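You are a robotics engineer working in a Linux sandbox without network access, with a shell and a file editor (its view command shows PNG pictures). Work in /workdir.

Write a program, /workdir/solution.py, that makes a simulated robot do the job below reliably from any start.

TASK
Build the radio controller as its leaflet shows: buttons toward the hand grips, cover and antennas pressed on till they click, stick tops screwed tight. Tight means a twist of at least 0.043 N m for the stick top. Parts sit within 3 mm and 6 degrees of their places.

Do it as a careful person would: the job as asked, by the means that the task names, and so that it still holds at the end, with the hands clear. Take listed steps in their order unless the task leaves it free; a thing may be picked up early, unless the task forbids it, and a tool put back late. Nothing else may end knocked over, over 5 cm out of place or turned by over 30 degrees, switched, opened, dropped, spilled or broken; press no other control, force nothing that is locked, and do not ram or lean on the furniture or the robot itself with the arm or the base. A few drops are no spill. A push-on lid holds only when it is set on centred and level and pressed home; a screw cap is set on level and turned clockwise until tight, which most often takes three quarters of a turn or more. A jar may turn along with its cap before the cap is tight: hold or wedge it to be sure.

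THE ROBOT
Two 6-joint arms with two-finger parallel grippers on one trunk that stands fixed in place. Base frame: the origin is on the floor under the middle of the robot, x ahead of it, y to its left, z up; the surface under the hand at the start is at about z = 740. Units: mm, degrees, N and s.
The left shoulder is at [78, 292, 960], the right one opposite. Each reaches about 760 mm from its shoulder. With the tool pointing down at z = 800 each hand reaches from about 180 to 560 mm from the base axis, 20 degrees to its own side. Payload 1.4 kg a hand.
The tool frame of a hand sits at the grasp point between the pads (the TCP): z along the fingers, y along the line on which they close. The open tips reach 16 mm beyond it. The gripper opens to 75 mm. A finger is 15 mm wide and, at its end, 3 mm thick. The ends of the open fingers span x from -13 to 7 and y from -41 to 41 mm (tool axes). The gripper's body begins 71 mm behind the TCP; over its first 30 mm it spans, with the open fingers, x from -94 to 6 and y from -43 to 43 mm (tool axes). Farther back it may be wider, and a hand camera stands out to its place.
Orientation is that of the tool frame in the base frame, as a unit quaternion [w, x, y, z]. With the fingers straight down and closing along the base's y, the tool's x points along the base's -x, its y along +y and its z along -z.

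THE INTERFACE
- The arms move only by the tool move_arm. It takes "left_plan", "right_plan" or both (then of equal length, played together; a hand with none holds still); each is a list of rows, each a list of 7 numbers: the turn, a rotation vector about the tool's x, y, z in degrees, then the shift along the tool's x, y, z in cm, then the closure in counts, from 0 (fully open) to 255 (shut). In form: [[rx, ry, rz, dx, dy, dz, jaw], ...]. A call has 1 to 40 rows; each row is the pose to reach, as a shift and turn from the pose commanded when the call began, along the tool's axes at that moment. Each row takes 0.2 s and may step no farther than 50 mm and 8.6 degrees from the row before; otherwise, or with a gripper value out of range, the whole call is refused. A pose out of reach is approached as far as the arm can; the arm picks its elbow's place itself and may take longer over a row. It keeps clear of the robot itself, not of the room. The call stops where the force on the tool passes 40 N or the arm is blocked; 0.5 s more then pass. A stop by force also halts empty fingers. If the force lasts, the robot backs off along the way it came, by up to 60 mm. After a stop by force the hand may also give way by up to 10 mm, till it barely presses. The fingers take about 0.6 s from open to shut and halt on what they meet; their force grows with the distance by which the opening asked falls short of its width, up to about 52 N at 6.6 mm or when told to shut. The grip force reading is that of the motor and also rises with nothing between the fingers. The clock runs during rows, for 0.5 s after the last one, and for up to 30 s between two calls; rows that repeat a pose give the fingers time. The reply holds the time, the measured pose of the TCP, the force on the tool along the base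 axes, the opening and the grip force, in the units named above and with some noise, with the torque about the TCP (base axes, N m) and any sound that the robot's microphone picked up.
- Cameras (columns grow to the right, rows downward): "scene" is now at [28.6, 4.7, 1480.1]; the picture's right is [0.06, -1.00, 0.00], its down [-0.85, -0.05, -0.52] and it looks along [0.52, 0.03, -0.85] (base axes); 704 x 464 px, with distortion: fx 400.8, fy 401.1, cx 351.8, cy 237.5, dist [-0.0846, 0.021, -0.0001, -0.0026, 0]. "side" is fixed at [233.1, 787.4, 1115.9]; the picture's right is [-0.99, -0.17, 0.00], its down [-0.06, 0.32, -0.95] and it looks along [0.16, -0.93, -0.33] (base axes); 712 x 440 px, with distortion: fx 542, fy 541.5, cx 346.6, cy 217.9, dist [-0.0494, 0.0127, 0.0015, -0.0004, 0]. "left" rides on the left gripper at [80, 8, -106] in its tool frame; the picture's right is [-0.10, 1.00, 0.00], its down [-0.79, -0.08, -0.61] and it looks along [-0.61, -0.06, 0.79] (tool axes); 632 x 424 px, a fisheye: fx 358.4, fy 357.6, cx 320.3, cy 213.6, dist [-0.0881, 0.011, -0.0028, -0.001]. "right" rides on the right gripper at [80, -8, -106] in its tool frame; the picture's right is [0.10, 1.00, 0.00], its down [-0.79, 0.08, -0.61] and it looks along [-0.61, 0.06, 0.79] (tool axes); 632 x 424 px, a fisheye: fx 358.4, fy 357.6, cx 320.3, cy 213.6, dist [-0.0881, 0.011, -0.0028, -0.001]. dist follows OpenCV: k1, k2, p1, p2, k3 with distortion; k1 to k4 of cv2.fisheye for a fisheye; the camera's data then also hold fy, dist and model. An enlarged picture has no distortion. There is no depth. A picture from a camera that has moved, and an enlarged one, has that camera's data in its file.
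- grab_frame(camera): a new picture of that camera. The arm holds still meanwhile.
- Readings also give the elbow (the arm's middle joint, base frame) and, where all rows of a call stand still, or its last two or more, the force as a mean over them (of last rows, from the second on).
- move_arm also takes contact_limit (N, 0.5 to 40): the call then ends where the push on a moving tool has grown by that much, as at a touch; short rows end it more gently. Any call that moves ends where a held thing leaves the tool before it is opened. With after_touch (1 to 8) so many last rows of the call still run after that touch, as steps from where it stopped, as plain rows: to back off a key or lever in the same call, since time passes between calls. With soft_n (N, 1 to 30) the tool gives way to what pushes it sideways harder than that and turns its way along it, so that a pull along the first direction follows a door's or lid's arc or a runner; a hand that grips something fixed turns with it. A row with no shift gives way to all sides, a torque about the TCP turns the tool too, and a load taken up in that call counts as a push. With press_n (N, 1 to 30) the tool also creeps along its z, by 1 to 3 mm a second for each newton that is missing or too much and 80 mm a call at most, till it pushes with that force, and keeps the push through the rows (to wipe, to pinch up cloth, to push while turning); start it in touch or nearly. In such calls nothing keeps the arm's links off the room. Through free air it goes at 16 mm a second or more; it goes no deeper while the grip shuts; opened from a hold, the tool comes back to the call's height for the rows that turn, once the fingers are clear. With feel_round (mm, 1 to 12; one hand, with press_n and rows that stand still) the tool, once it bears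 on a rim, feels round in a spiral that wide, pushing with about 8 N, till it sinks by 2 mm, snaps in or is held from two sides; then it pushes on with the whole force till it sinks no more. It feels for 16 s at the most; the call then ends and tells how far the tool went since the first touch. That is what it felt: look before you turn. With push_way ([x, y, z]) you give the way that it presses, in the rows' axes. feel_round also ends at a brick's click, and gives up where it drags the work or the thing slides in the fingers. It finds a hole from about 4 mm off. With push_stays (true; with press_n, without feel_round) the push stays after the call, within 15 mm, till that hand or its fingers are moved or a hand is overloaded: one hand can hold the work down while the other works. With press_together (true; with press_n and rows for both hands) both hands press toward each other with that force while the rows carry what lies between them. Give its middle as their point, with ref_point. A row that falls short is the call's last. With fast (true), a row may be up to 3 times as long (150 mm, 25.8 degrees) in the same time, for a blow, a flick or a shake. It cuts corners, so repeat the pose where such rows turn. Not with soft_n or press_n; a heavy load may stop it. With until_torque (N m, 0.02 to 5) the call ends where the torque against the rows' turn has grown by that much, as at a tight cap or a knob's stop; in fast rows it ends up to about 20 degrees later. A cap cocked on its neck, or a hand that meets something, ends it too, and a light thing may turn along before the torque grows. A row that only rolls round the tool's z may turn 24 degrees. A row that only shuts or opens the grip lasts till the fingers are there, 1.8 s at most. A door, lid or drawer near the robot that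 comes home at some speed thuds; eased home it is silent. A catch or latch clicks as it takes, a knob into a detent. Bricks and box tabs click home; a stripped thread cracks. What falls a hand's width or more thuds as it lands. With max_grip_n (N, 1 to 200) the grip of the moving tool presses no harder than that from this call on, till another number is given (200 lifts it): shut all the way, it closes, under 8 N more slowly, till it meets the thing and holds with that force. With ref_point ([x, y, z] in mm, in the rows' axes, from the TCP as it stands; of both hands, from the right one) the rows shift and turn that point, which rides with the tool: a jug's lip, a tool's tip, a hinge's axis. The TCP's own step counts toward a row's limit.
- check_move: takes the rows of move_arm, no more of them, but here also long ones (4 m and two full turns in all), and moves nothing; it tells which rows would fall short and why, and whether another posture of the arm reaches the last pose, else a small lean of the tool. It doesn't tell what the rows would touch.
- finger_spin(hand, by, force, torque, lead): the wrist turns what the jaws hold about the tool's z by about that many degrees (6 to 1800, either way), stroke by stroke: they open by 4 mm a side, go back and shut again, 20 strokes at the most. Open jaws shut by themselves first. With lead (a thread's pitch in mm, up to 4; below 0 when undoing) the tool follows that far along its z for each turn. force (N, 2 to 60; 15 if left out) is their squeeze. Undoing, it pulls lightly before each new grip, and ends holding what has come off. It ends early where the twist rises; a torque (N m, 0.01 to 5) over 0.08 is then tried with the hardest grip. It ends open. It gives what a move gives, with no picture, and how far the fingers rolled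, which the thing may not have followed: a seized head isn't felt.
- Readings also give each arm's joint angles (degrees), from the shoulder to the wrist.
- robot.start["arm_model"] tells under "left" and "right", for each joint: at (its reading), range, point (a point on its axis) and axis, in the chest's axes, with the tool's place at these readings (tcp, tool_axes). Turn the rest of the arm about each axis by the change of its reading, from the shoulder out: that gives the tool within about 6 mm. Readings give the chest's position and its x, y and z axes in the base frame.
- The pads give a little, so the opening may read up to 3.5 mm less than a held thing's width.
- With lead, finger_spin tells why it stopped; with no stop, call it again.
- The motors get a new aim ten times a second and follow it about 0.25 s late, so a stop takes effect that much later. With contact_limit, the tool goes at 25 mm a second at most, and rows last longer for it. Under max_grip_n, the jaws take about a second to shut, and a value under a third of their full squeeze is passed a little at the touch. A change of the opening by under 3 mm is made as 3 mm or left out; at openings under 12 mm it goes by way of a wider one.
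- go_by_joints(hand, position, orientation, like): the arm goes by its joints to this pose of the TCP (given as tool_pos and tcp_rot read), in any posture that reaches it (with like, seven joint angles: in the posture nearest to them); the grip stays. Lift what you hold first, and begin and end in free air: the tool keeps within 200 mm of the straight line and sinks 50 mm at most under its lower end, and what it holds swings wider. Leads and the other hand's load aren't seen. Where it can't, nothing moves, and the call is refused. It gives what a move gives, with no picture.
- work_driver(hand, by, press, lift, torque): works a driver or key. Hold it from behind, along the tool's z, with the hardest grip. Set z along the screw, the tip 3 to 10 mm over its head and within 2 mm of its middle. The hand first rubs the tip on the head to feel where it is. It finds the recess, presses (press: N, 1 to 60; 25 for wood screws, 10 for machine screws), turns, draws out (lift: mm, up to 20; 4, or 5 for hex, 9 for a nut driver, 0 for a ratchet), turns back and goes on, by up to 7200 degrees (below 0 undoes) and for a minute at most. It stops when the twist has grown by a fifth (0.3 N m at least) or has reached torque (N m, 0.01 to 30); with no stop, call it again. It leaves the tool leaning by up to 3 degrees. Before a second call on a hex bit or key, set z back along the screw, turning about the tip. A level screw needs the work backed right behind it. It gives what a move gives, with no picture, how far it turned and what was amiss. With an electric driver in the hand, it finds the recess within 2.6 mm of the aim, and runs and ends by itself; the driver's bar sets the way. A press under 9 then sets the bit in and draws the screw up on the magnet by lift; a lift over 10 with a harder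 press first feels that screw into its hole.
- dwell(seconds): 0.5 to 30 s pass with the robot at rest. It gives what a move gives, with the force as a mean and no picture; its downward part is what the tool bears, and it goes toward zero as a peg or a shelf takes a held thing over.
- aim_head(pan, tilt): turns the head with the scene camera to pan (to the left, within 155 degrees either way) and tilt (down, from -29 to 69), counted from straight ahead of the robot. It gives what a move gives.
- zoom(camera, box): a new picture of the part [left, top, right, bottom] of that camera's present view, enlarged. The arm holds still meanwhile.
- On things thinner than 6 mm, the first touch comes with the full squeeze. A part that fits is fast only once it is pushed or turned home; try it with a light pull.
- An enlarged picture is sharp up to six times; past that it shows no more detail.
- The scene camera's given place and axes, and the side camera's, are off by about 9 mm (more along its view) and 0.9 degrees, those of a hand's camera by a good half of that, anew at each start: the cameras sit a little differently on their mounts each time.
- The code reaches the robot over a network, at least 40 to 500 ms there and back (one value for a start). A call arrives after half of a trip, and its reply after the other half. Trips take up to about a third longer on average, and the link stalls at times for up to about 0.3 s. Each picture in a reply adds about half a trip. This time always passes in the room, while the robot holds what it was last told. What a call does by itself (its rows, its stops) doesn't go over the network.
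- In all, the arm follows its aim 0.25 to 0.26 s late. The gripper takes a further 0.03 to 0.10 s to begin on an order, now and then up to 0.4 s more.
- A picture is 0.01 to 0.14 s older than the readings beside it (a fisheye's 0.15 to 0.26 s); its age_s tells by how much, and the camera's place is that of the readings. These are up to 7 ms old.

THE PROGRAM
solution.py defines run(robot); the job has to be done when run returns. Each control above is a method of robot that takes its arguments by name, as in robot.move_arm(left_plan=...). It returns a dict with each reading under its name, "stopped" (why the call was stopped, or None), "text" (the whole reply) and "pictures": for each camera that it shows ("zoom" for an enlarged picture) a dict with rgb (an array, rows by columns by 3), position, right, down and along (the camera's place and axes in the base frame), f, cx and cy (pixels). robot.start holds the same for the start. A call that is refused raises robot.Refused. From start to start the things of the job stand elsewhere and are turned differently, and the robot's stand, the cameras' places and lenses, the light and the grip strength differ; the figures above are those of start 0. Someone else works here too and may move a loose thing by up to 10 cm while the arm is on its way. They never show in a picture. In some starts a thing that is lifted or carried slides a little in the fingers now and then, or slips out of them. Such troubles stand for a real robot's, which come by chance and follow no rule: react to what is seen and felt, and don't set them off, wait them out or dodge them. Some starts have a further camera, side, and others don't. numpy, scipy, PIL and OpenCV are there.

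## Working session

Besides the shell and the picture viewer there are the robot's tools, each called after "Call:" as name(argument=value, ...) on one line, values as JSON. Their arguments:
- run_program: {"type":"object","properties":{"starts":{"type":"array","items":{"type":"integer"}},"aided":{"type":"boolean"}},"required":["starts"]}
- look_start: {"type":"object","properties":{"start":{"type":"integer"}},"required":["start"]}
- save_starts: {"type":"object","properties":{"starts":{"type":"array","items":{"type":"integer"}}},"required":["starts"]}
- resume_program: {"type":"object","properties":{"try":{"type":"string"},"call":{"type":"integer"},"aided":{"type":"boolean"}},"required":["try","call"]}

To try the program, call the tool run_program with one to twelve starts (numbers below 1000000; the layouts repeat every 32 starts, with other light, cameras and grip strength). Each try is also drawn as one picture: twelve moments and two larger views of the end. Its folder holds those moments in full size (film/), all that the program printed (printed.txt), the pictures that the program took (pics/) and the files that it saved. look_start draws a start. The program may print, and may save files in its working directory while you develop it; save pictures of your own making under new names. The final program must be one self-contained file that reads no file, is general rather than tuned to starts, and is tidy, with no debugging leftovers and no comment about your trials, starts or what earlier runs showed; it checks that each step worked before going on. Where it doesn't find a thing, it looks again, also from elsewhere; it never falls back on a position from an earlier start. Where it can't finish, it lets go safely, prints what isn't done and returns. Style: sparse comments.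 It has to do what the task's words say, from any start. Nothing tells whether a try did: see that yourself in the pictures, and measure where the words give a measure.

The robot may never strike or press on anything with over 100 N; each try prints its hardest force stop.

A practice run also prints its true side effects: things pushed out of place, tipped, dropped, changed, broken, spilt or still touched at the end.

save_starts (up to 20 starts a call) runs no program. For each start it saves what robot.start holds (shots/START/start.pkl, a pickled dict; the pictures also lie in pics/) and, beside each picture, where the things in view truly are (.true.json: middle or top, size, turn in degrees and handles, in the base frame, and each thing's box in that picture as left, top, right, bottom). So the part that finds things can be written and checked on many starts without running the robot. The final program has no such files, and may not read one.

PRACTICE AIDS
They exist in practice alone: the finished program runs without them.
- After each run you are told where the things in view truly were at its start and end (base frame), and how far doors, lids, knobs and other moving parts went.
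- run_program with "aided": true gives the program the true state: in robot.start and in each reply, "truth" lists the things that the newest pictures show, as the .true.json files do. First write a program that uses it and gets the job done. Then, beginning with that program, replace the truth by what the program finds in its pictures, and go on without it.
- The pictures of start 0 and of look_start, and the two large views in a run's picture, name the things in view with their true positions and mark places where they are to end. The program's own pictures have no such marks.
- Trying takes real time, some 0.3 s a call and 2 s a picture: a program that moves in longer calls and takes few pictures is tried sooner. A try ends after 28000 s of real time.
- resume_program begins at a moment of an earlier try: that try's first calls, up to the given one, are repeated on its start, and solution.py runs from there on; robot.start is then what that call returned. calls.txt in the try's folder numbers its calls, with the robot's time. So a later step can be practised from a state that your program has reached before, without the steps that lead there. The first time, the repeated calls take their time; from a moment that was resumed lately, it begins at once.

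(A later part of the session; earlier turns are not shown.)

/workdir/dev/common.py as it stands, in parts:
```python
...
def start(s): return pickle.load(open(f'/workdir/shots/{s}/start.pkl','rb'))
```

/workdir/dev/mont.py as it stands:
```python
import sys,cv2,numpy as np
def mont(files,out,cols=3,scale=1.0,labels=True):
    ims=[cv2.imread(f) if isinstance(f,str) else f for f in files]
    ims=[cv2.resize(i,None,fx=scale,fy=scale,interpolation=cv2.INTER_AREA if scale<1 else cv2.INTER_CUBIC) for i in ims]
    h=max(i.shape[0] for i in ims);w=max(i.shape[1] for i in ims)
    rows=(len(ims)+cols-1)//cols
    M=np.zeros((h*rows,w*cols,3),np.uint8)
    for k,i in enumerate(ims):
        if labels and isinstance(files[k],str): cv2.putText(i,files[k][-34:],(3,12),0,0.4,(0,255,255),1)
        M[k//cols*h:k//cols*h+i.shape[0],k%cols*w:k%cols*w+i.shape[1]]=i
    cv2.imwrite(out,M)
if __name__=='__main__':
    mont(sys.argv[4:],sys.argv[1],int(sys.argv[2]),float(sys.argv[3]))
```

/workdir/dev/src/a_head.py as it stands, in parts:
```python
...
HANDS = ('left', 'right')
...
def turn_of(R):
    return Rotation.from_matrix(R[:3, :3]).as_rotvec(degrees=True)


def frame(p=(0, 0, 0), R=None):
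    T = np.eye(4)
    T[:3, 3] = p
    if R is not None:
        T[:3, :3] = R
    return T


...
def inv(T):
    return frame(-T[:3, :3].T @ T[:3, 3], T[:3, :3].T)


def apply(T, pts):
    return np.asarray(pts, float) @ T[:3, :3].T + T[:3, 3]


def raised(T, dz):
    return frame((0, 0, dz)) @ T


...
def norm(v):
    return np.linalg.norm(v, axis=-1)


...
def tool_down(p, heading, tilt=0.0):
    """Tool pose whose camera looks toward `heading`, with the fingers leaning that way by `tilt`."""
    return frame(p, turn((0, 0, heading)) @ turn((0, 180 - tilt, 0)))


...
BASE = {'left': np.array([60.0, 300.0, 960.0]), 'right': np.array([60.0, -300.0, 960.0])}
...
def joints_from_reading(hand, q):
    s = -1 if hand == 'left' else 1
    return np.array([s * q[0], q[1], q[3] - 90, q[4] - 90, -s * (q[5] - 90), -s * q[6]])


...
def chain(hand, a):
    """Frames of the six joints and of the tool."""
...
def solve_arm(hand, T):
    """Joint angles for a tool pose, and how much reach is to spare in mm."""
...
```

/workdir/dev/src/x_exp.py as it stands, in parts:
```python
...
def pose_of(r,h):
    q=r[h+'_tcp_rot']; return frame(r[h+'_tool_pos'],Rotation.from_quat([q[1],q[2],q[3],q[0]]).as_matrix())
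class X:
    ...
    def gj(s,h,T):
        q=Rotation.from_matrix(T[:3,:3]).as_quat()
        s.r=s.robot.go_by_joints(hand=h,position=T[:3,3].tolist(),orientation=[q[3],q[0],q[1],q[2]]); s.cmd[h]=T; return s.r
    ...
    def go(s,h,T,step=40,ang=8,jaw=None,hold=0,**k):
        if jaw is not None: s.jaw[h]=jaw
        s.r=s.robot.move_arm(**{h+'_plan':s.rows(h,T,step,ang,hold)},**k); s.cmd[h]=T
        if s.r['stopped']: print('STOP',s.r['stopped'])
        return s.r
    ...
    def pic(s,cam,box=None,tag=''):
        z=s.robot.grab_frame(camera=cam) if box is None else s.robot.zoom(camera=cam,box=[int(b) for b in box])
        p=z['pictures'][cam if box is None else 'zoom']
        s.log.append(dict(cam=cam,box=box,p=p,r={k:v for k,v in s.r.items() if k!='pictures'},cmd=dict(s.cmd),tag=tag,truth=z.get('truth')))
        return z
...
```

Call:
run_program(starts=[28], aided=true)

```text
start 28: the program ran to its end; ended at 97 s after 103 calls; force stops 0; side effects: none; picture: runs/005_start28/film.png
truly, at the start (base frame, mm): controller shell middle [348.0, -142.0, 752.0], turned -94.0 degrees; red stick gimbal middle [435.0, 82.0, 762.0], turned 160.0 degrees; blue stick gimbal middle [305.0, 0.0, 762.0], turned -27.0 degrees; yellow controller battery middle [182.0, -448.0, 750.0], turned -112.0 degrees; orange radio module middle [467.0, -274.0, 753.0], turned -68.0 degrees; stick top middle [204.0, -401.0, 749.0], turned -84.0 degrees; stick top middle [263.0, -252.0, 749.0], turned -17.0 degrees; white face cover middle [215.0, -115.0, 747.0], turned -102.0 degrees; black rod antenna middle [255.0, -325.0, 790.0], turned -81.0 degrees; black rod antenna middle [263.0, -378.0, 790.0], turned -81.0 degrees; antenna peg strip middle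 [259.0, -351.0, 748.0], turned -81.0 degrees; radio controller leaflet middle [639.0, -92.0, 873.0], turned -78.0 degrees; brass thumb nut middle [488.0, 260.0, 746.0], turned -90.0 degrees
truly, at the end (base frame, mm): controller shell middle [348.0, -142.0, 752.0], turned -94.0 degrees; red stick gimbal middle [435.0, 82.0, 762.0], turned 160.0 degrees; blue stick gimbal middle [305.0, 0.0, 762.0], turned -27.0 degrees; yellow controller battery middle [182.0, -448.0, 750.0], turned -112.0 degrees; orange radio module middle [467.0, -274.0, 753.0], turned -68.0 degrees; stick top middle [204.0, -401.0, 749.0], turned -84.0 degrees; stick top middle [263.0, -252.0, 749.0], turned -17.0 degrees; white face cover middle [215.0, -115.0, 747.0], turned -102.0 degrees; black rod antenna middle [255.0, -325.0, 790.0], turned -81.0 degrees; black rod antenna middle [263.0, -378.0, 790.0], turned -81.0 degrees; antenna peg strip middle [259.0, -351.0, 748.0], turned -81.0 degrees; radio controller leaflet middle [639.0, -92.0, 873.0], turned -78.0 degrees; brass thumb nut middle [488.0, 260.0, 746.0], turned -90.0 degrees; brass thumb nut middle [553.0, 260.0, 746.0], turned -90.0 degrees
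43.2
2 5 [-1.4  0.1  4.6] [-0.04  0.23  0.04] [-0.7, -0.4, 0.2] [27.8, 27.8, 0.0, 101.0, 51.4, 89.9, 7.9] 44.0
2 4 [-1.2  0.   4.5] [-0.04  0.23 -0.08] [-1.3, -1.7, 0.4] [27.8, 27.8, 0.0, 100.9, 51.4, 89.9, 7.8] 44.9
2 3 [-0.4  0.3  4.4] [ 0.11  0.02 -0.08] [0.2, 0.1, 0.8] [27.8, 27.8, 0.0, 101.0, 51.2, 89.9, 7.8] 45.8
2 2 [0.3 0.9 4.2] [ 0.15 -0.21 -0.08] [0.3, 0.0, 0.3] [27.8, 27.9, 0.0, 101.0, 51.0, 89.9, 7.8] 46.6
2 1 [0.2 1.5 3.8] [ 0.15 -0.21  0.04] [-1.0, 0.0, 1.2] [27.9, 27.9, 0.0, 101.0, 50.8, 89.9, 7.9] 47.5
2 0 [0.  1.  2.9] [ 0.17 -0.32  0.04] [0.3, -0.1, 0.0] [27.8, 27.9, 0.0, 101.2, 50.6, 89.9, 7.9] 48.4
2 -1 [-0.4  1.7  1.7] [ 0.15 -0.21  0.15] [2.3, 1.2, 0.6] [28.0, 27.9, 0.0, 101.5, 50.3, 89.9, 7.9] 49.2
2 -2 [-0.3  1.   0.6] [ 0.15 -0.21  0.04] [0.4, 0.2, 0.5] [27.8, 28.1, 0.0, 101.5, 50.2, 89.9, 7.9] 50.1
[-0.3   1.    2.6   0.15 -0.21  0.04]
[-0.3   1.    2.6   0.15 -0.21  0.04]
[-0.3   1.    2.6   0.15 -0.21  0.04]
[ 1.86 -0.65 -0.3  -0.04  0.23  0.04] [-0.02 -0.04 -0.01  0.07 -0.03 -0.04]
[-0.05  0.76 -0.5  -0.17  0.44 -0.52] [-0.02  0.09 -0.14  0.12  0.07 -0.  ]
[-0.05  0.36 -0.8  -0.12  0.23 -0.37] [-0.   -0.1   0.13 -0.07 -0.09  0.03]
[ 0.76  1.35 -0.9  -0.31  0.41  0.51] [ 0.   -0.02 -0.06 -0.01 -0.07 -0.09]
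[-0.43  1.15 -2.5  -0.24  0.42  0.09] [ 0.05 -0.01  0.16 -0.17 -0.11 -0.06]
[ 1.15 -0.36 -1.1  -0.15  0.38  0.52] [-0.04  0.   -0.06  0.06  0.05  0.06]
[ 0.46 -0.15 -1.7  -0.17  0.32 -0.3 ] [-0.04 -0.06  0.07 -0.14  0.1   0.04]
[-2.43 -0.77  0.1  -0.15  0.21  0.17] [ 0.04 -0.07 -0.04 -0.03 -0.04 -0.07]
[ 1.44 -1.02 -1.17 -0.21  0.31  0.09] [ 0.04 -0.06  0.1  -0.13 -0.04  0.  ]
[ 0.36  2.84 12.02 -3.46 10.01 -0.04] [-0.05 -0.   -0.03  0.01  0.04  0.01]
[ 8.26  7.85 10.4  -3.69  9.02  0.  ] [ 0.04  0.05 -0.09  0.13 -0.02 -0.04]
[ 8.26  6.95 -0.7  -3.56  8.93  0.  ] [-0.01 -0.04 -0.    0.09  0.08  0.01]
[ 8.26  6.62 -7.55 -0.44  0.76  0.18] [-0.02  0.06 -0.07  0.04  0.09  0.02]
[2.63 2.89 2.03 0.07 0.04 0.15] [ 0.07  0.18 -0.31  0.24 -0.01 -0.04]
[  5.9   14.5    0.6   -1.5   -2.54 -21.67] [ 0.01  0.29 -0.69  0.38  0.07 -0.  ]
[ -4.48  13.73  -4.1   -0.86  -2.03 -21.69] [-0.02 -0.02  0.05 -0.04  0.05  0.01]
[ 15.93   8.29  -4.47  -0.71  -1.9  -21.11] [-0.05  0.14 -0.25  0.25  0.01 -0.09]
[ 17.3   -2.2    1.6   -1.39  -2.2  -20.87] [-0.03  0.06 -0.04 -0.02 -0.05  0.05]
[ 23.51   5.46  -4.07  -0.89  -2.07 -21.61] [ 0.    0.1  -0.18  0.13 -0.08 -0.03]
[ 24.88   4.7   -4.28  -0.78  -1.92 -21.59] [ 0.01 -0.    0.01 -0.02 -0.03 -0.06]
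```

```bash
cd /workdir; d=$(ls -d runs/* | tail -1); ls $d; cat $d/printed.txt
```

```text
calls.txt
film
film.png
log.pkl
pics
printed.txt
solution.py
t: 2.8
left_tool_pos: [250.8, 331.4, 980.0]
left_tcp_rot: [-0.003, -0.003, 1.0, 0.003]
left_force: [1.0, -0.1, 0.2]
left_moment: [0.07, 0.02, 0.02]
left_finger_gap: 74.9
left_grip_force: 0.0
left_joint angles: [-7.4, -7.5, 0.0, 111.7, 76.1, 90.4, -7.1]
left_elbow: [46.2, 297.9, 1222.1]
right_tool_pos: [347.5, -143.1, 843.2]
right_tcp_rot: [0.002, -0.171, 0.985, 0.001]
right_force: [-4.2, -2.7, -1.0]
right_moment: [0.1, 0.02, 0.03]
right_finger_gap: 74.9
right_grip_force: 0.1
right_joint angles: [27.6, 27.8, 0.0, 101.9, 50.1, 90.0, 7.8]
right_elbow: [187.2, -233.9, 1193.9]
chest position: [0.0, -0.1, 959.9]
chest axes: [[1.0, 0.0001, 0.0], [-0.0001, 1.0, 0.0], [0.0, 0.0, 1.0]] [-0.5  -1.1   1.2   0.15 -0.21 -0.3 ]
taken dict_keys(['stopped', 'text', 'taken', 'truth', 'pictures'])
0.41 times; it has an f, cx and cy of its own {'position': array([ 275.1, -176.8,  948.9]), 'right': array([-0.43,  0.9 ,  0.  ]), 'down': array([0.71, 0.34, 0.62]), 'along': array([ 0.56,  0.27, -0.79]), 'f': 147.3, 'cx': 315.8, 'cy': 315.8, 'age_s': 0.235}
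0 1 [-0.4  0.9  0.3] [ 0.15 -0.21  0.04] [-4.5, -2.0, -0.7] [27.8, 28.1, 0.0, 101.5, 50.2, 90.0, 7.8] 4.2
0 2 [0.5 0.4 0.6] [ 0.15 -0.21 -0.08] [-0.7, -1.6, 0.6] [27.7, 28.1, 0.0, 101.5, 50.2, 90.0, 7.8] 5.0
0 3 [1.6 0.2 1.5] [ 0.15 -0.21 -0.19] [-2.1, -1.2, 0.4] [27.6, 28.2, 0.0, 101.2, 50.3, 90.0, 7.8] 5.8
0 4 [3.  1.  0.8] [ 0.15 -0.21 -0.19] [-1.4, -0.8, -0.1] [27.6, 28.6, 0.0, 100.7, 50.4, 90.0, 7.8] 6.7
0 5 [4.4 1.3 0.4] [ 0.29 -0.3  -0.19] [-1.1, -1.1, 0.1] [27.6, 28.8, 0.0, 100.4, 50.4, 90.0, 7.8] 7.6
0 6 [4.7 0.8 0.4] [ 0.29 -0.3  -0.19] [-1.2, -0.7, -0.2] [27.5, 28.9, 0.0, 100.3, 50.4, 90.0, 7.7] 8.4
0 7 [6.  1.6 0. ] [ 0.29 -0.3  -0.19] [-2.3, -0.1, -0.5] [27.5, 29.1, 0.0, 100.0, 50.5, 90.0, 7.7] 9.3
0 8 [ 6.7  1.2 -0.1] [ 0.29 -0.3  -0.19] [-1.3, -0.5, 0.5] [27.4, 29.2, 0.0, 99.9, 50.5, 90.0, 7.6] 10.2
0 7 [6.2 1.2 0.2] [ 0.17 -0.32 -0.19] [1.9, 0.7, -0.1] [27.4, 29.2, 0.0, 99.9, 50.7, 90.0, 7.6] 11.0
0 6 [6.1 1.3 0.1] [ 0.17 -0.32 -0.19] [0.7, -0.1, 0.0] [27.5, 29.2, 0.0, 99.9, 50.6, 90.0, 7.6] 11.9
0 5 [ 4.7  1.1 -0.8] [ 0.02 -0.11 -0.08] [0.9, 0.4, 0.9] [27.5, 29.2, 0.0, 100.1, 50.6, 90.0, 7.6] 12.7
0 4 [ 4.7  1.1 -0.8] [-0.    0.   -0.08] [1.4, 0.0, 0.0] [27.5, 29.2, 0.0, 100.1, 50.6, 90.0, 7.6] 13.6
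0 3 [ 2.7 -0.3 -0.8] [ 0.07  0.25 -0.08] [-0.6, 0.3, -0.5] [27.4, 29.0, 0.0, 100.5, 50.7, 89.9, 7.6] 14.4
0 2 [ 2.8 -0.2 -0.8] [-0.04  0.23 -0.08] [1.8, 1.4, -0.1] [27.5, 29.0, 0.0, 100.5, 50.6, 89.9, 7.6] 15.3
0 1 [ 1.3 -0.3 -0.9] [-0.04  0.23 -0.08] [0.4, -0.7, -0.8] [27.5, 28.8, 0.0, 100.9, 50.6, 89.9, 7.6] 16.1
0 0 [ 0.6 -0.6 -1. ] [-0.04  0.23  0.04] [1.0, 0.3, -0.9] [27.6, 28.7, 0.0, 101.1, 50.5, 89.9, 7.6] 17.0
0 -1 [-0.4 -0.5 -1.3] [-0.06  0.34  0.04] [1.4, 0.4, -1.1] [27.6, 28.5, 0.0, 101.4, 50.4, 89.9, 7.6] 17.9
0 -2 [-1.6 -1.  -1.4] [-0.06  0.34  0.04] [1.2, 0.4, -0.5] [27.7, 28.3, 0.0, 101.7, 50.2, 89.9, 7.6] 18.7
1 1 [-1.7 -0.4 -1.4] [-0.06  0.34  0.04] [0.1, -0.1, -1.4] [27.8, 28.4, 0.0, 101.7, 50.3, 89.9, 7.8] 19.6
1 2 [-1.   1.  -0.4] [-0.02  0.11  0.04] [1.6, -0.2, -0.8] [27.9, 28.3, 0.0, 101.4, 50.3, 89.9, 7.9] 20.4
1 3 [0.5 2.5 0.8] [ 0.13 -0.09  0.04] [-0.4, -1.2, -0.3] [28.0, 28.4, 0.0, 101.0, 50.4, 89.9, 8.0] 21.3
1 4 [0.6 2.5 0.8] [ 0.15 -0.21  0.04] [-1.1, 0.3, -0.7] [28.0, 28.4, 0.0, 101.0, 50.4, 89.9, 8.0] 22.1
1 5 [0.  3.3 0.6] [ 0.15 -0.21  0.04] [-0.1, 0.2, 0.9] [28.2, 28.4, 0.0, 101.0, 50.4, 89.9, 8.1] 23.0
1 6 [-0.2  4.6  0.5] [ 0.15 -0.21  0.04] [-1.2, 0.1, 0.2] [28.3, 28.5, 0.0, 100.9, 50.4, 89.9, 8.3] 23.9
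1 7 [-0.2  6.1  1.1] [ 0.15 -0.21  0.04] [-0.5, -1.0, -0.6] [28.5, 28.5, 0.0, 100.8, 50.5, 89.9, 8.4] 24.8
1 8 [-0.1  7.4  0.8] [ 0.17 -0.32  0.04] [-1.4, -0.9, -0.4] [28.7, 28.6, 0.0, 100.5, 50.6, 89.9, 8.6] 25.6
1 7 [0.2 7.2 0.9] [ 0.17 -0.32  0.04] [-1.4, 0.3, 0.3] [28.7, 28.6, 0.0, 100.5, 50.5, 89.9, 8.6] 26.5
1 6 [0.6 6.5 1.1] [ 0.15 -0.21  0.04] [0.9, 0.5, -0.5] [28.5, 28.6, 0.0, 100.6, 50.5, 89.9, 8.6] 27.4
1 5 [0.5 6.  0.8] [ 0.17 -0.32 -0.08] [0.9, 0.8, 0.9] [28.5, 28.6, 0.0, 100.6, 50.5, 89.9, 8.5] 28.4
1 4 [-0.2  5.5  0.4] [ 0.13 -0.09 -0.08] [0.5, 1.1, -0.1] [28.4, 28.6, 0.0, 100.8, 50.5, 89.9, 8.5] 29.4
1 3 [-0.3  4.2 -0.1] [ 0.13 -0.09  0.04] [1.0, 1.1, 0.1] [28.3, 28.6, 0.0, 100.9, 50.4, 89.9, 8.4] 30.2
1 2 [-0.7  3.5 -0.5] [-0.02  0.11  0.04] [0.5, 1.4, 0.6] [28.2, 28.6, 0.0, 101.0, 50.4, 89.9, 8.2] 31.1
1 1 [-0.8  3.4 -0.4] [-0.02  0.11  0.04] [0.5, 0.5, -0.3] [28.2, 28.6, 0.0, 101.0, 50.5, 89.9, 8.2] 31.9
1 0 [-0.8  3.4 -0.5] [-0.02  0.11  0.04] [0.5, 0.7, 0.5] [28.2, 28.6, 0.0, 101.0, 50.5, 89.9, 8.2] 32.8
1 -1 [ 0.   1.9 -0.2] [-0.02  0.11 -0.08] [1.3, 0.0, 0.4] [28.0, 28.5, 0.0, 101.0, 50.5, 89.9, 8.0] 33.7
1 -2 [-0.4  0.4 -0.8] [-0.04  0.23 -0.08] [1.7, 1.8, 1.5] [27.8, 28.5, 0.0, 101.3, 50.4, 89.9, 7.8] 34.5
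2 1 [-0.9  0.9 -0.5] [-0.04  0.23  0.04] [1.9, 1.6, -0.2] [27.9, 28.5, 0.0, 101.3, 50.5, 89.9, 7.9] 35.4
2 2 [-1.3  0.8 -0.3] [-0.17  0.32  0.04] [1.5, -0.2, -1.5] [27.9, 28.5, 0.0, 101.2, 50.7, 89.9, 7.9] 36.2
2 3 [-1.2  0.7  0. ] [-0.17  0.32  0.04] [0.3, -0.7, -0.2] [27.9, 28.4, 0.0, 101.2, 50.7, 89.9, 7.9] 37.1
2 4 [-1.2  0.7  0.8] [-0.17  0.32  0.04] [0.2, 0.3, -0.1] [27.9, 28.3, 0.0, 101.1, 50.9, 89.9, 7.9] 38.0
2 5 [-1.8  0.7  1.6] [-0.17  0.32  0.04] [0.7, -0.9, -0.6] [27.9, 28.2, 0.0, 101.1, 51.0, 89.9, 7.9] 38.9
2 6 [-2.2  0.2  2.9] [-0.17  0.32  0.04] [0.8, 1.0, -1.1] [27.9, 28.0, 0.0, 101.1, 51.2, 89.9, 7.9] 39.7
2 7 [-2.4  0.   3.7] [-0.17  0.32  0.04] [1.0, -0.5, -0.4] [27.9, 27.9, 0.0, 101.1, 51.4, 89.9, 7.9] 40.6
2 8 [-2.6  0.1  4.6] [-0.17  0.32  0.04] [0.3, 0.5, -0.4] [27.9, 27.8, 0.0, 101.1, 51.5, 89.9, 7.9] 41.5
2 7 [-2.1  0.2  4.6] [-0.06  0.34  0.04] [-0.1, -0.2, -0.3] [27.8, 27.8, 0.0, 101.0, 51.5, 89.9, 7.9] 42.3
2 6 [-1.2 -0.3  4.5] [-0.04  0.23 -0.08] [-3.5, -0.9, -0.3] [27.7, 27.8, 0.0, 100.9, 51.4, 89.9, 7.8] 43.2
2 5 [-1.4  0.1  4.6] [-0.04  0.23  0.04] [-0.7, -0.4, 0.2] [27.8, 27.8, 0.0, 101.0, 51.4, 89.9, 7.9] 44.0
2 4 [-1.2  0.   4.5] [-0.04  0.23 -0.08] [-1.3, -1.7, 0.4] [27.8, 27.8, 0.0, 100.9, 51.4, 89.9, 7.8] 44.9
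2 3 [-0.4  0.3  4.4] [ 0.11  0.02 -0.08] [0.2, 0.1, 0.8] [27.8, 27.8, 0.0, 101.0, 51.2, 89.9, 7.8] 45.8
2 2 [0.3 0.9 4.2] [ 0.15 -0.21 -0.08] [0.3, 0.0, 0.3] [27.8, 27.9, 0.0, 101.0, 51.0, 89.9, 7.8] 46.6
2 1 [0.2 1.5 3.8] [ 0.15 -0.21  0.04] [-1.0, 0.0, 1.2] [27.9, 27.9, 0.0, 101.0, 50.8, 89.9, 7.9] 47.5
2 0 [0.  1.  2.9] [ 0.17 -0.32  0.04] [0.3, -0.1, 0.0] [27.8, 27.9, 0.0, 101.2, 50.6, 89.9, 7.9] 48.4
2 -1 [-0.4  1.7  1.7] [ 0.15 -0.21  0.15] [2.3, 1.2, 0.6] [28.0, 27.9, 0.0, 101.5, 50.3, 89.9, 7.9] 49.2
2 -2 [-0.3  1.   0.6] [ 0.15 -0.21  0.04] [0.4, 0.2, 0.5] [27.8, 28.1, 0.0, 101.5, 50.2, 89.9, 7.9] 50.1
[-0.3   1.    2.6   0.15 -0.21  0.04]
[-0.3   1.    2.6   0.15 -0.21  0.04]
[-0.3   1.    2.6   0.15 -0.21  0.04]
[ 1.86 -0.65 -0.3  -0.04  0.23  0.04] [-0.02 -0.04 -0.01  0.07 -0.03 -0.04]
[-0.05  0.76 -0.5  -0.17  0.44 -0.52] [-0.02  0.09 -0.14  0.12  0.07 -0.  ]
[-0.05  0.36 -0.8  -0.12  0.23 -0.37] [-0.   -0.1   0.13 -0.07 -0.09  0.03]
[ 0.76  1.35 -0.9  -0.31  0.41  0.51] [ 0.   -0.02 -0.06 -0.01 -0.07 -0.09]
[-0.43  1.15 -2.5  -0.24  0.42  0.09] [ 0.05 -0.01  0.16 -0.17 -0.11 -0.06]
[ 1.15 -0.36 -1.1  -0.15  0.38  0.52] [-0.04  0.   -0.06  0.06  0.05  0.06]
[ 0.46 -0.15 -1.7  -0.17  0.32 -0.3 ] [-0.04 -0.06  0.07 -0.14  0.1   0.04]
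[-2.43 -0.77  0.1  -0.15  0.21  0.17] [ 0.04 -0.07 -0.04 -0.03 -0.04 -0.07]
[ 1.44 -1.02 -1.17 -0.21  0.31  0.09] [ 0.04 -0.06  0.1  -0.13 -0.04  0.  ]
[ 0.36  2.84 12.02 -3.46 10.01 -0.04] [-0.05 -0.   -0.03  0.01  0.04  0.01]
[ 8.26  7.85 10.4  -3.69  9.02  0.  ] [ 0.04  0.05 -0.09  0.13 -0.02 -0.04]
[ 8.26  6.95 -0.7  -3.56  8.93  0.  ] [-0.01 -0.04 -0.    0.09  0.08  0.01]
[ 8.26  6.62 -7.55 -0.44  0.76  0.18] [-0.02  0.06 -0.07  0.04  0.09  0.02]
[2.63 2.89 2.03 0.07 0.04 0.15] [ 0.07  0.18 -0.31  0.24 -0.01 -0.04]
[  5.9   14.5    0.6   -1.5   -2.54 -21.67] [ 0.01  0.29 -0.69  0.38  0.07 -0.  ]
[ -4.48  13.73  -4.1   -0.86  -2.03 -21.69] [-0.02 -0.02  0.05 -0.04  0.05  0.01]
[ 15.93   8.29  -4.47  -0.71  -1.9  -21.11] [-0.05  0.14 -0.25  0.25  0.01 -0.09]
[ 17.3   -2.2    1.6   -1.39  -2.2  -20.87] [-0.03  0.06 -0.04 -0.02 -0.05  0.05]
[ 23.51   5.46  -4.07  -0.89  -2.07 -21.61] [ 0.    0.1  -0.18  0.13 -0.08 -0.03]
[ 24.88   4.7   -4.28  -0.78  -1.92 -21.59] [ 0.01 -0.    0.01 -0.02 -0.03 -0.06]
```

```bash
cd /workdir; python3 - <<'E'
import pickle,sys,numpy as np
sys.path.insert(0,'dev')
from mont import mont
L=pickle.load(open('runs/005_start28/log.pkl','rb'))
for l in L[:4]: print(l['cam'],l['box'],l['p']['rgb'].shape,l['p']['f'],l['p']['cx'],l['p']['cy'],l['p']['along'])
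for i in (11,12,13,14,16): print(i,[t for t in L[i]['r']['text'].split('\n') if not t.startswith(('left_','right_','chest'))])
mont([l['p']['rgb'][...,::-1].copy() for l in [L[i] for i in (0,1,2,3,9,11)]],'view/m0.png',3,0.9)
E
```

```text
right None (424, 632, 3) 358.4 320.3 213.6 [ 0.556   0.2672 -0.7871]
right [0, 0, 632, 424] (632, 632, 3) 147.3 315.8 315.8 [ 0.556   0.2677 -0.7869]
right [80, 0, 552, 316] (632, 632, 3) 297.9 326.2 404.8 [ 0.5469  0.2646 -0.7942]
right [80, 0, 552, 316] (632, 632, 3) 297.9 326.2 404.8 [ 0.1519  0.5894 -0.7935]
11 ['t: 75.0', "right hand out of reach, approached as far as the arm can: row 1 (row 1: the arm would meet the robot's body; short by 4.0 mm and 2.0 degrees)", "right joints allow a turn about the tool's z of: [0.0, -140.0]"]
12 ['t: 76.9', "right joints allow a turn about the tool's z of: [110.0, -130.0]"]
13 ['t: 78.2', "right joints allow a turn about the tool's z of: [110.0, -130.0]"]
14 ['t: 79.7', 'right hand out of reach, approached as far as the arm can: row 3 (row 3: joint 4 at its end (1 is at the shoulder); short by 7.0 mm and 9.0 degrees)', "right joints allow a turn about the tool's z of: [110.0, -130.0]"]
16 ['t: 85.8', 'left hand out of reach, approached as far as the arm can: row 5 (row 5: joint 4 at its end (1 is at the shoulder); short by 6.0 mm and 7.0 degrees)', "left joints allow a turn about the tool's z of: [0.0, -80.0]"]
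```

View /workdir/view/m0.png

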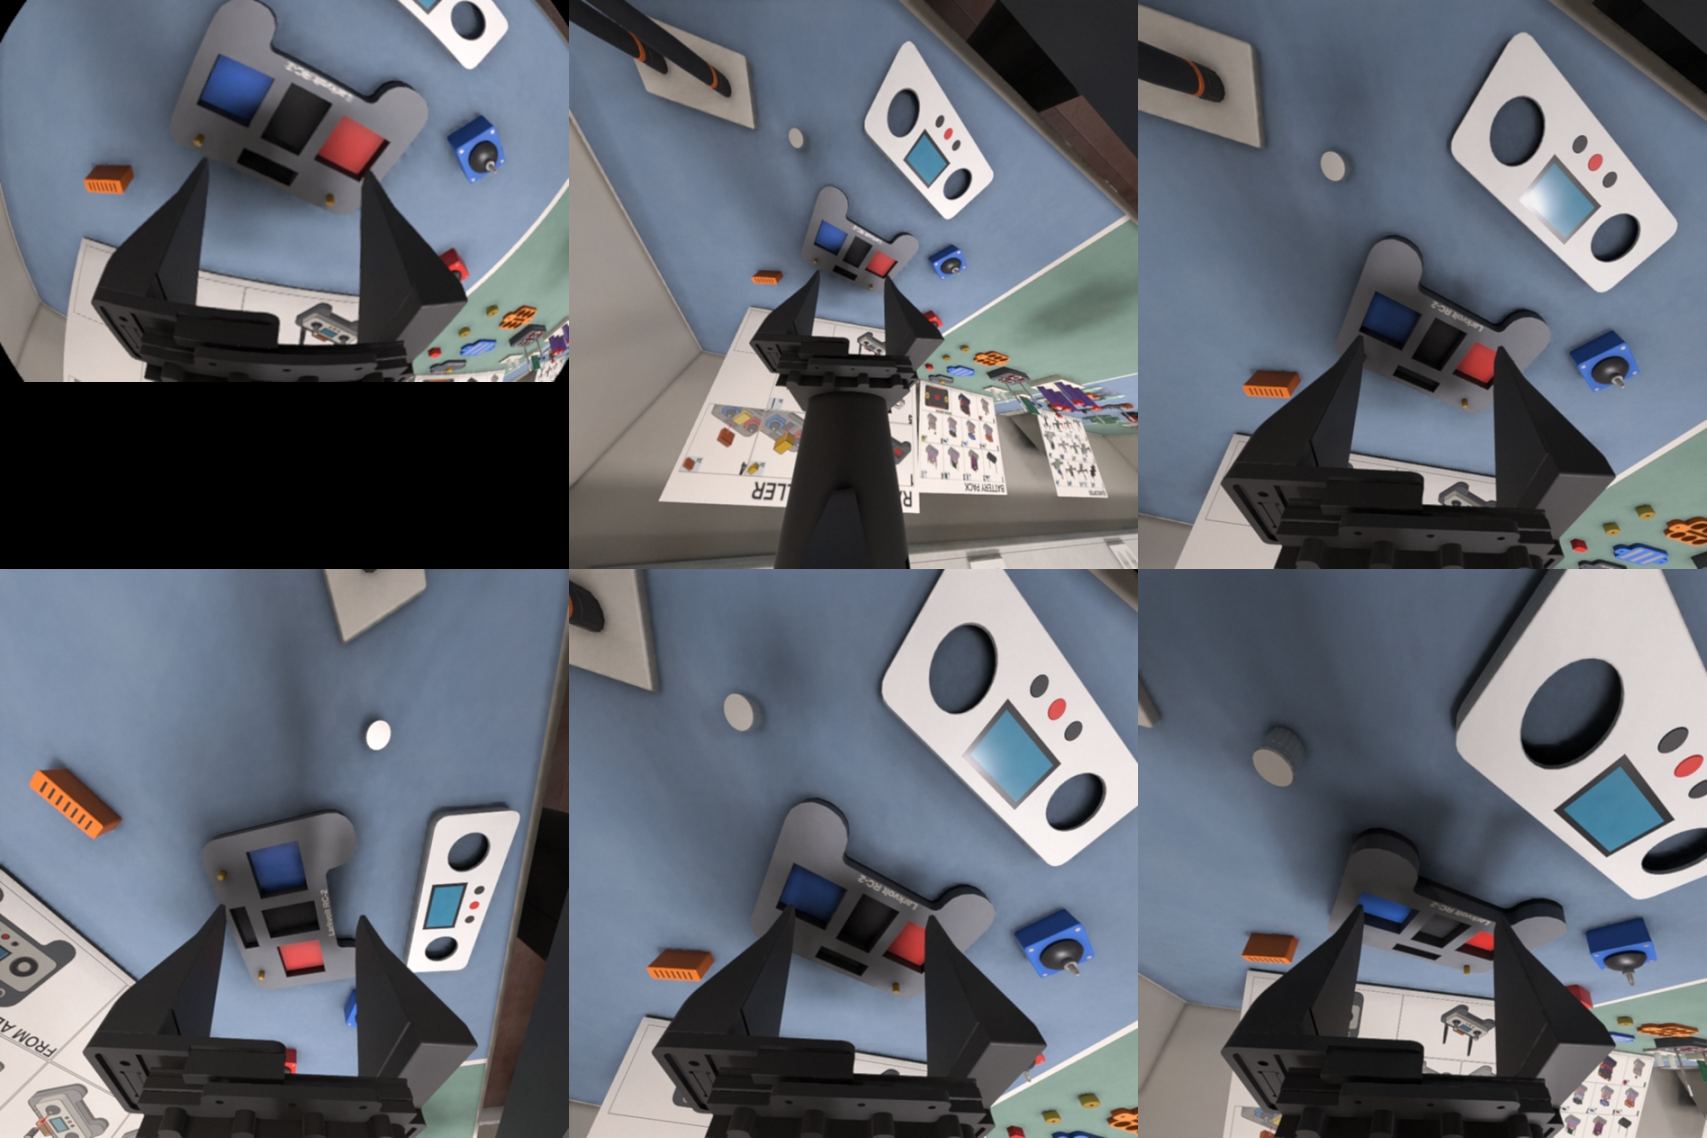

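```bash
cd /workdir/dev; cat >> src/x_exp.py <<'E'
def cam_T(p): return frame(p['position'],np.array([p['right'],p['down'],p['along']]).T)
def box_for(raw,T,pt,rad):
    c=apply(inv(T),pt); K=np.array([[raw['f'],0,raw['cx']],[0,raw.get('fy',raw['f']),raw['cy']],[0,0,1]])
    r=rad*norm(c)/c[2]**2
    P=np.array([[c[0]/c[2]+a*r,c[1]/c[2]+b*r,1] for a in(-1,1) for b in(-1,1)])
    if raw.get('model')=='fisheye': uv=cv2.fisheye.projectPoints(P[None],np.zeros(3),np.zeros(3),K,np.array(raw['dist'],float))[0].reshape(-1,2)
    else: uv=cv2.projectPoints(P,np.zeros(3),np.zeros(3),K,np.array(raw['dist'],float))[0].reshape(-1,2)
    H,W=raw['rgb'].shape[:2]
    return np.clip(np.r_[uv.min(0),uv.max(0)],0,[W,H,W,H])
def look(x,cam,pt,rad,tag=''):
    raw=x.robot.start['pictures'][cam]; T=cam_T(raw)
    if cam in HANDS: T=pose_of(x.r,cam)@inv(pose_of(x.robot.start,cam))@T
    try: return x.pic(cam,box_for(raw,T,pt,rad),tag)
    except x.robot.Refused as e: print('refused',cam,tag,e)
def notes(r): return [t for t in r['text'].split('\n') if not t.startswith(('left_','right_','chest','t:','head')) and 'joints allow' not in t]
E
cat > e2.py <<'E'
def run(robot):
    x=X(robot); sh=np.array(x.T['controller shell'][0]['centre'])
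    h,o=('right','left') if sh[1]<0 else ('left','right')
    x.gj(o,tool_down((280,BASE[o][1]*1.05,980),0))
    d=sh-BASE[h]; hd=np.degrees(np.arctan2(d[1],d[0]))
    x.gj(h,tool_down(sh+[0,0,70],hd))
    T0=x.cmd[h]; a0=solve_arm(h,T0)[0]; D=[]
    def rec(tag): D.append((tag,solve_arm(h,x.cmd[h])[0],joints_from_reading(h,x.r[h+'_joint angles']),pose_of(x.r,h),x.cmd[h],x.r[h+'_force'],x.r['t'],notes(x.r)))
    for i in range(8): x.go(h,T0); rec('zero')
    for i in range(4): x.go(h,T0,hold=3); rec('zero3')
    tri=np.r_[np.arange(1,9),np.arange(7,-9,-1),np.arange(-7,1)]*0.12
    for js in ([0,2,5],[1,4],[3]):
        for v in tri:
            a=a0.copy(); a[js]+=v; x.go(h,chain(h,a)[-1]); rec(str(js))
    for i in range(6):
        x.go(h,raised(T0,20)); rec('up'); x.go(h,T0,step=[20,4][i%2]); rec('down')
    pickle.dump((h,a0,D),open('id.pkl','wb'))
E
cat src/a_head.py src/x_exp.py e2.py > ../solution.py
```

```text
(no output)
```

Call:
run_program(starts=[28,10,5], aided=true)

```text
start 28: the program ran to its end; ended at 112 s after 122 calls; force stops 0; side effects: none; picture: runs/006_start28/film.png
truly, at the start (base frame, mm): controller shell middle [348.0, -142.0, 752.0], turned -94.0 degrees; red stick gimbal middle [435.0, 82.0, 762.0], turned 160.0 degrees; blue stick gimbal middle [305.0, 0.0, 762.0], turned -27.0 degrees; yellow controller battery middle [182.0, -448.0, 750.0], turned -112.0 degrees; orange radio module middle [467.0, -274.0, 753.0], turned -68.0 degrees; stick top middle [204.0, -401.0, 749.0], turned -84.0 degrees; stick top middle [263.0, -252.0, 749.0], turned -17.0 degrees; white face cover middle [215.0, -115.0, 747.0], turned -102.0 degrees; black rod antenna middle [255.0, -325.0, 790.0], turned -81.0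 degrees; black rod antenna middle [263.0, -378.0, 790.0], turned -81.0 degrees; antenna peg strip middle [259.0, -351.0, 748.0], turned -81.0 degrees; radio controller leaflet middle [639.0, -92.0, 873.0], turned -78.0 degrees; brass thumb nut middle [488.0, 260.0, 746.0], turned -90.0 degrees
truly, at the end (base frame, mm): controller shell middle [348.0, -142.0, 752.0], turned -94.0 degrees; red stick gimbal middle [435.0, 82.0, 762.0], turned 160.0 degrees; blue stick gimbal middle [305.0, 0.0, 762.0], turned -27.0 degrees; yellow controller battery middle [182.0, -448.0, 750.0], turned -112.0 degrees; orange radio module middle [467.0, -274.0, 753.0], turned -68.0 degrees; stick top middle [204.0, -401.0, 749.0], turned -84.0 degrees; stick top middle [263.0, -252.0, 749.0], turned -17.0 degrees; white face cover middle [215.0, -115.0, 747.0], turned -102.0 degrees; black rod antenna middle [255.0, -325.0, 790.0], turned -81.0 degrees; black rod antenna middle [263.0, -378.0, 790.0], turned -81.0 degrees; antenna peg strip middle [259.0, -351.0, 748.0], turned -81.0 degrees; radio controller leaflet middle [639.0, -92.0, 873.0], turned -78.0 degrees; brass thumb nut middle [488.0, 260.0, 746.0], turned -90.0 degrees; orange cell grid middle [498.0, 385.0, 744.0], turned -90.0 degrees; brass thumb nut middle [553.0, 260.0, 746.0], turned -90.0 degrees; blue contact board middle [608.0, 385.0, 744.0], turned -90.0 degrees

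start 10: the program ran to its end; ended at 102 s after 122 calls; force stops 0; side effects: none; picture: runs/006_start10/film.png
truly, at the start (base frame, mm): controller shell middle [444.0, 68.0, 752.0], turned -39.0 degrees; red stick gimbal middle [324.0, 154.0, 762.0], turned 124.0 degrees; blue stick gimbal middle [381.0, 215.0, 762.0], turned 34.0 degrees; yellow controller battery middle [556.0, -25.0, 750.0], turned 34.0 degrees; orange radio module middle [498.0, -170.0, 753.0], turned -57.0 degrees; stick top middle [520.0, 143.0, 749.0], turned -168.0 degrees; stick top middle [393.0, -123.0, 749.0], turned 54.0 degrees; white face cover middle [271.0, 61.0, 747.0], turned -37.0 degrees; black rod antenna middle [630.0, 31.0, 790.0], turned -45.0 degrees; black rod antenna middle [668.0, -7.0, 790.0], turned -45.0 degrees; radio controller leaflet middle [618.0, 305.0, 873.0], turned -32.0 degrees; brass thumb nut middle [232.0, 458.0, 746.0], turned -45.0 degrees; antenna peg strip middle [649.0, 12.0, 748.0], turned -45.0 degrees; brass thumb nut middle [278.0, 504.0, 746.0], turned -45.0 degrees
truly, at the end (base frame, mm): controller shell middle [444.0, 68.0, 752.0], turned -39.0 degrees; red stick gimbal middle [324.0, 154.0, 762.0], turned 124.0 degrees; blue stick gimbal middle [381.0, 215.0, 762.0], turned 34.0 degrees; yellow controller battery middle [556.0, -25.0, 750.0], turned 34.0 degrees; orange radio module middle [498.0, -170.0, 753.0], turned -57.0 degrees; stick top middle [520.0, 143.0, 749.0], turned -168.0 degrees; stick top middle [393.0, -123.0, 749.0], turned 54.0 degrees; white face cover middle [271.0, 61.0, 747.0], turned -37.0 degrees; black rod antenna middle [630.0, 31.0, 790.0], turned -45.0 degrees; black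 rod antenna middle [668.0, -7.0, 790.0], turned -45.0 degrees; antenna peg strip middle [649.0, 12.0, 748.0], turned -45.0 degrees; radio controller leaflet middle [618.0, 305.0, 873.0], turned -32.0 degrees; brass thumb nut middle [232.0, 458.0, 746.0], turned -45.0 degrees

start 5: the program ran to its end; ended at 116 s after 122 calls; force stops 0; side effects: none; picture: runs/006_start5/film.png
truly, at the start (base frame, mm): controller shell middle [450.0, 53.0, 752.0], turned -71.0 degrees; red stick gimbal middle [296.0, 251.0, 762.0], turned -101.0 degrees; blue stick gimbal middle [394.0, 245.0, 762.0], turned 172.0 degrees; yellow controller battery middle [297.0, 148.0, 750.0], turned -152.0 degrees; orange radio module middle [645.0, -201.0, 753.0], turned -122.0 degrees; stick top middle [689.0, -86.0, 749.0], turned 145.0 degrees; stick top middle [299.0, -27.0, 749.0], turned 71.0 degrees; white face cover middle [530.0, -157.0, 747.0], turned 145.0 degrees; black rod antenna middle [589.0, -9.0, 790.0], turned -54.0 degrees; black rod antenna middle [621.0, -53.0, 790.0], turned -54.0 degrees; brass thumb nut middle [267.0, 423.0, 746.0], turned -45.0 degrees; antenna peg strip middle [605.0, -31.0, 748.0], turned -54.0 degrees; brass thumb nut middle [313.0, 469.0, 746.0], turned -45.0 degrees; radio controller leaflet middle [702.0, 129.0, 873.0], turned -48.0 degrees
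truly, at the end (base frame, mm): controller shell middle [450.0, 53.0, 752.0], turned -71.0 degrees; red stick gimbal middle [296.0, 251.0, 762.0], turned -101.0 degrees; blue stick gimbal middle [394.0, 245.0, 762.0], turned 172.0 degrees; yellow controller battery middle [297.0, 148.0, 750.0], turned -152.0 degrees; orange radio module middle [645.0, -201.0, 753.0], turned -122.0 degrees; stick top middle [689.0, -86.0, 749.0], turned 145.0 degrees; stick top middle [299.0, -27.0, 749.0], turned 71.0 degrees; white face cover middle [530.0, -157.0, 747.0], turned 145.0 degrees; black rod antenna middle [589.0, -9.0, 790.0], turned -54.0 degrees; black rod antenna middle [621.0, -53.0, 790.0], turned -54.0 degrees; antenna peg strip middle [605.0, -31.0, 748.0], turned -54.0 degrees; radio controller leaflet middle [702.0, 129.0, 873.0], turned -48.0 degrees; brass thumb nut middle [267.0, 423.0, 746.0], turned -45.0 degrees; brass thumb nut middle [313.0, 469.0, 746.0], turned -45.0 degrees
```

```bash
cd /workdir; ls runs; python3 -c "import matplotlib; print(matplotlib.__version__)"
```

```text
003_start0
005_start28
006_start10
006_start28
006_start5Traceback (most recent call last):
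  File "<string>", line 1, in <module>
    import matplotlib; print(matplotlib.__version__)
    ^^^^^^^^^^^^^^^^^
ModuleNotFoundError: No module named 'matplotlib'
```

```bash
cd /workdir; ls -l --time-style=full-iso runs/006*/id.pkl runs/006*/solution.py| awk '{print $7,$9}'; cat > dev/plot.py <<'E'
import cv2,numpy as np
COL=[(200,0,0),(0,0,220),(0,150,0),(0,140,220),(160,0,160),(90,90,90),(180,180,0)]
def plot(series,title='',size=(420,260),dots=True,lines=True):
    W,H=size; im=np.full((H,W,3),255,np.uint8)
    series=[(np.arange(len(s)),np.array(s,float)) if not isinstance(s,tuple) else (np.array(s[0],float),np.array(s[1],float)) for s in series]
    xs=np.concatenate([s[0] for s in series]);ys=np.concatenate([s[1] for s in series])
    x0,x1,y0,y1=xs.min(),xs.max()+1e-9,np.nanmin(ys),np.nanmax(ys)+1e-9
    f=lambda x,y:(int(45+(x-x0)/(x1-x0)*(W-55)),int(H-20-(y-y0)/(y1-y0)*(H-40)))
    for k in range(5):
        y=y0+(y1-y0)*k/4; cv2.line(im,f(x0,y),f(x1,y),(225,225,225)); cv2.putText(im,f'{y:.2f}',(0,f(x0,y)[1]+3),0,0.35,(0,0,0))
        x=x0+(x1-x0)*k/4; cv2.line(im,f(x,y0),f(x,y1),(225,225,225)); cv2.putText(im,f'{x:.1f}',(f(x,y0)[0]-15,H-5),0,0.35,(0,0,0))
    for k,(x,y) in enumerate(series):
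        P=[f(a,b) for a,b in zip(x,y) if np.isfinite(b)]
        if lines: cv2.polylines(im,[np.array(P)],False,COL[k%7],1,cv2.LINE_AA)
        if dots:
            for p in P: cv2.circle(im,p,2,COL[k%7],-1)
    cv2.putText(im,title,(50,12),0,0.42,(0,0,0)); return im
E
cd dev; python3 - <<'E'
import pickle,numpy as np
exec(open('src/a_head.py').read())
from plot import plot; from mont import mont
ims=[]
for s in (28,10,5):
    h,a0,D=pickle.load(open(f'../runs/006_start{s}/id.pkl','rb'))
    A=[]
    for d in D:
        f=lambda a:np.r_[(a-d[2])/0.03,(chain(h,a)[-1][:3,3]-d[3][:3,3])/0.05,turn_of(chain(h,a)[-1]@inv(d[3]))/0.035]
        A.append(least_squares(f,d[2]).x)
    A=np.array(A)-a0;C=np.array([d[1] for d in D])-a0
    print(s,h,a0.round(1),set(str(d[7]) for d in D))
    for j in range(6): ims.append(plot([C[:108,j],A[:108,j]],f's{s} j{j}',(620,200)))
    E=np.array([d[3][:3,3]-d[4][:3,3] for d in D]); print(E[109::2].round(1).tolist())
ims=[ims[s*6+j] for j in range(6) for s in range(3)]
mont(ims,'../view/m0.png',3)
E
```

```text
08:25:22.372623640 runs/006_start10/id.pkl
08:23:41.589758624 runs/006_start10/solution.py
08:25:28.640362273 runs/006_start28/id.pkl
08:23:40.956398901 runs/006_start28/solution.py
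08:25:32.207351852 runs/006_start5/id.pkl
08:23:41.111100882 runs/006_start5/solution.py
28 right [ 28.7  30.4  13.2 -43.6   0.    0. ] {'[]'}
[[1.8, 0.1, 2.0], [-0.2, 0.4, 2.5], [0.8, 0.5, 3.3], [0.4, 0.9, 1.5], [2.6, 1.9, 2.1], [1.0, 1.6, 1.7]]
10 left [-31.1  57.8 -35.3 -22.5  -0.   -0. ] {'[]'}
[[-0.6, 0.2, 0.3], [0.0, -0.5, 2.1], [0.2, 0.3, 1.6], [0.5, -0.3, 4.0], [0.2, 0.0, 2.5], [0.7, -0.2, 3.0]]
5 left [-32.3  62.5 -44.3 -18.2  -0.    0. ] {'[]'}
[[-0.1, -1.1, 1.2], [0.6, -0.1, 3.5], [-0.1, -0.4, 1.4], [0.5, -0.2, 2.7], [0.4, -1.1, 2.7], [-0.4, -1.0, 2.4]]
```

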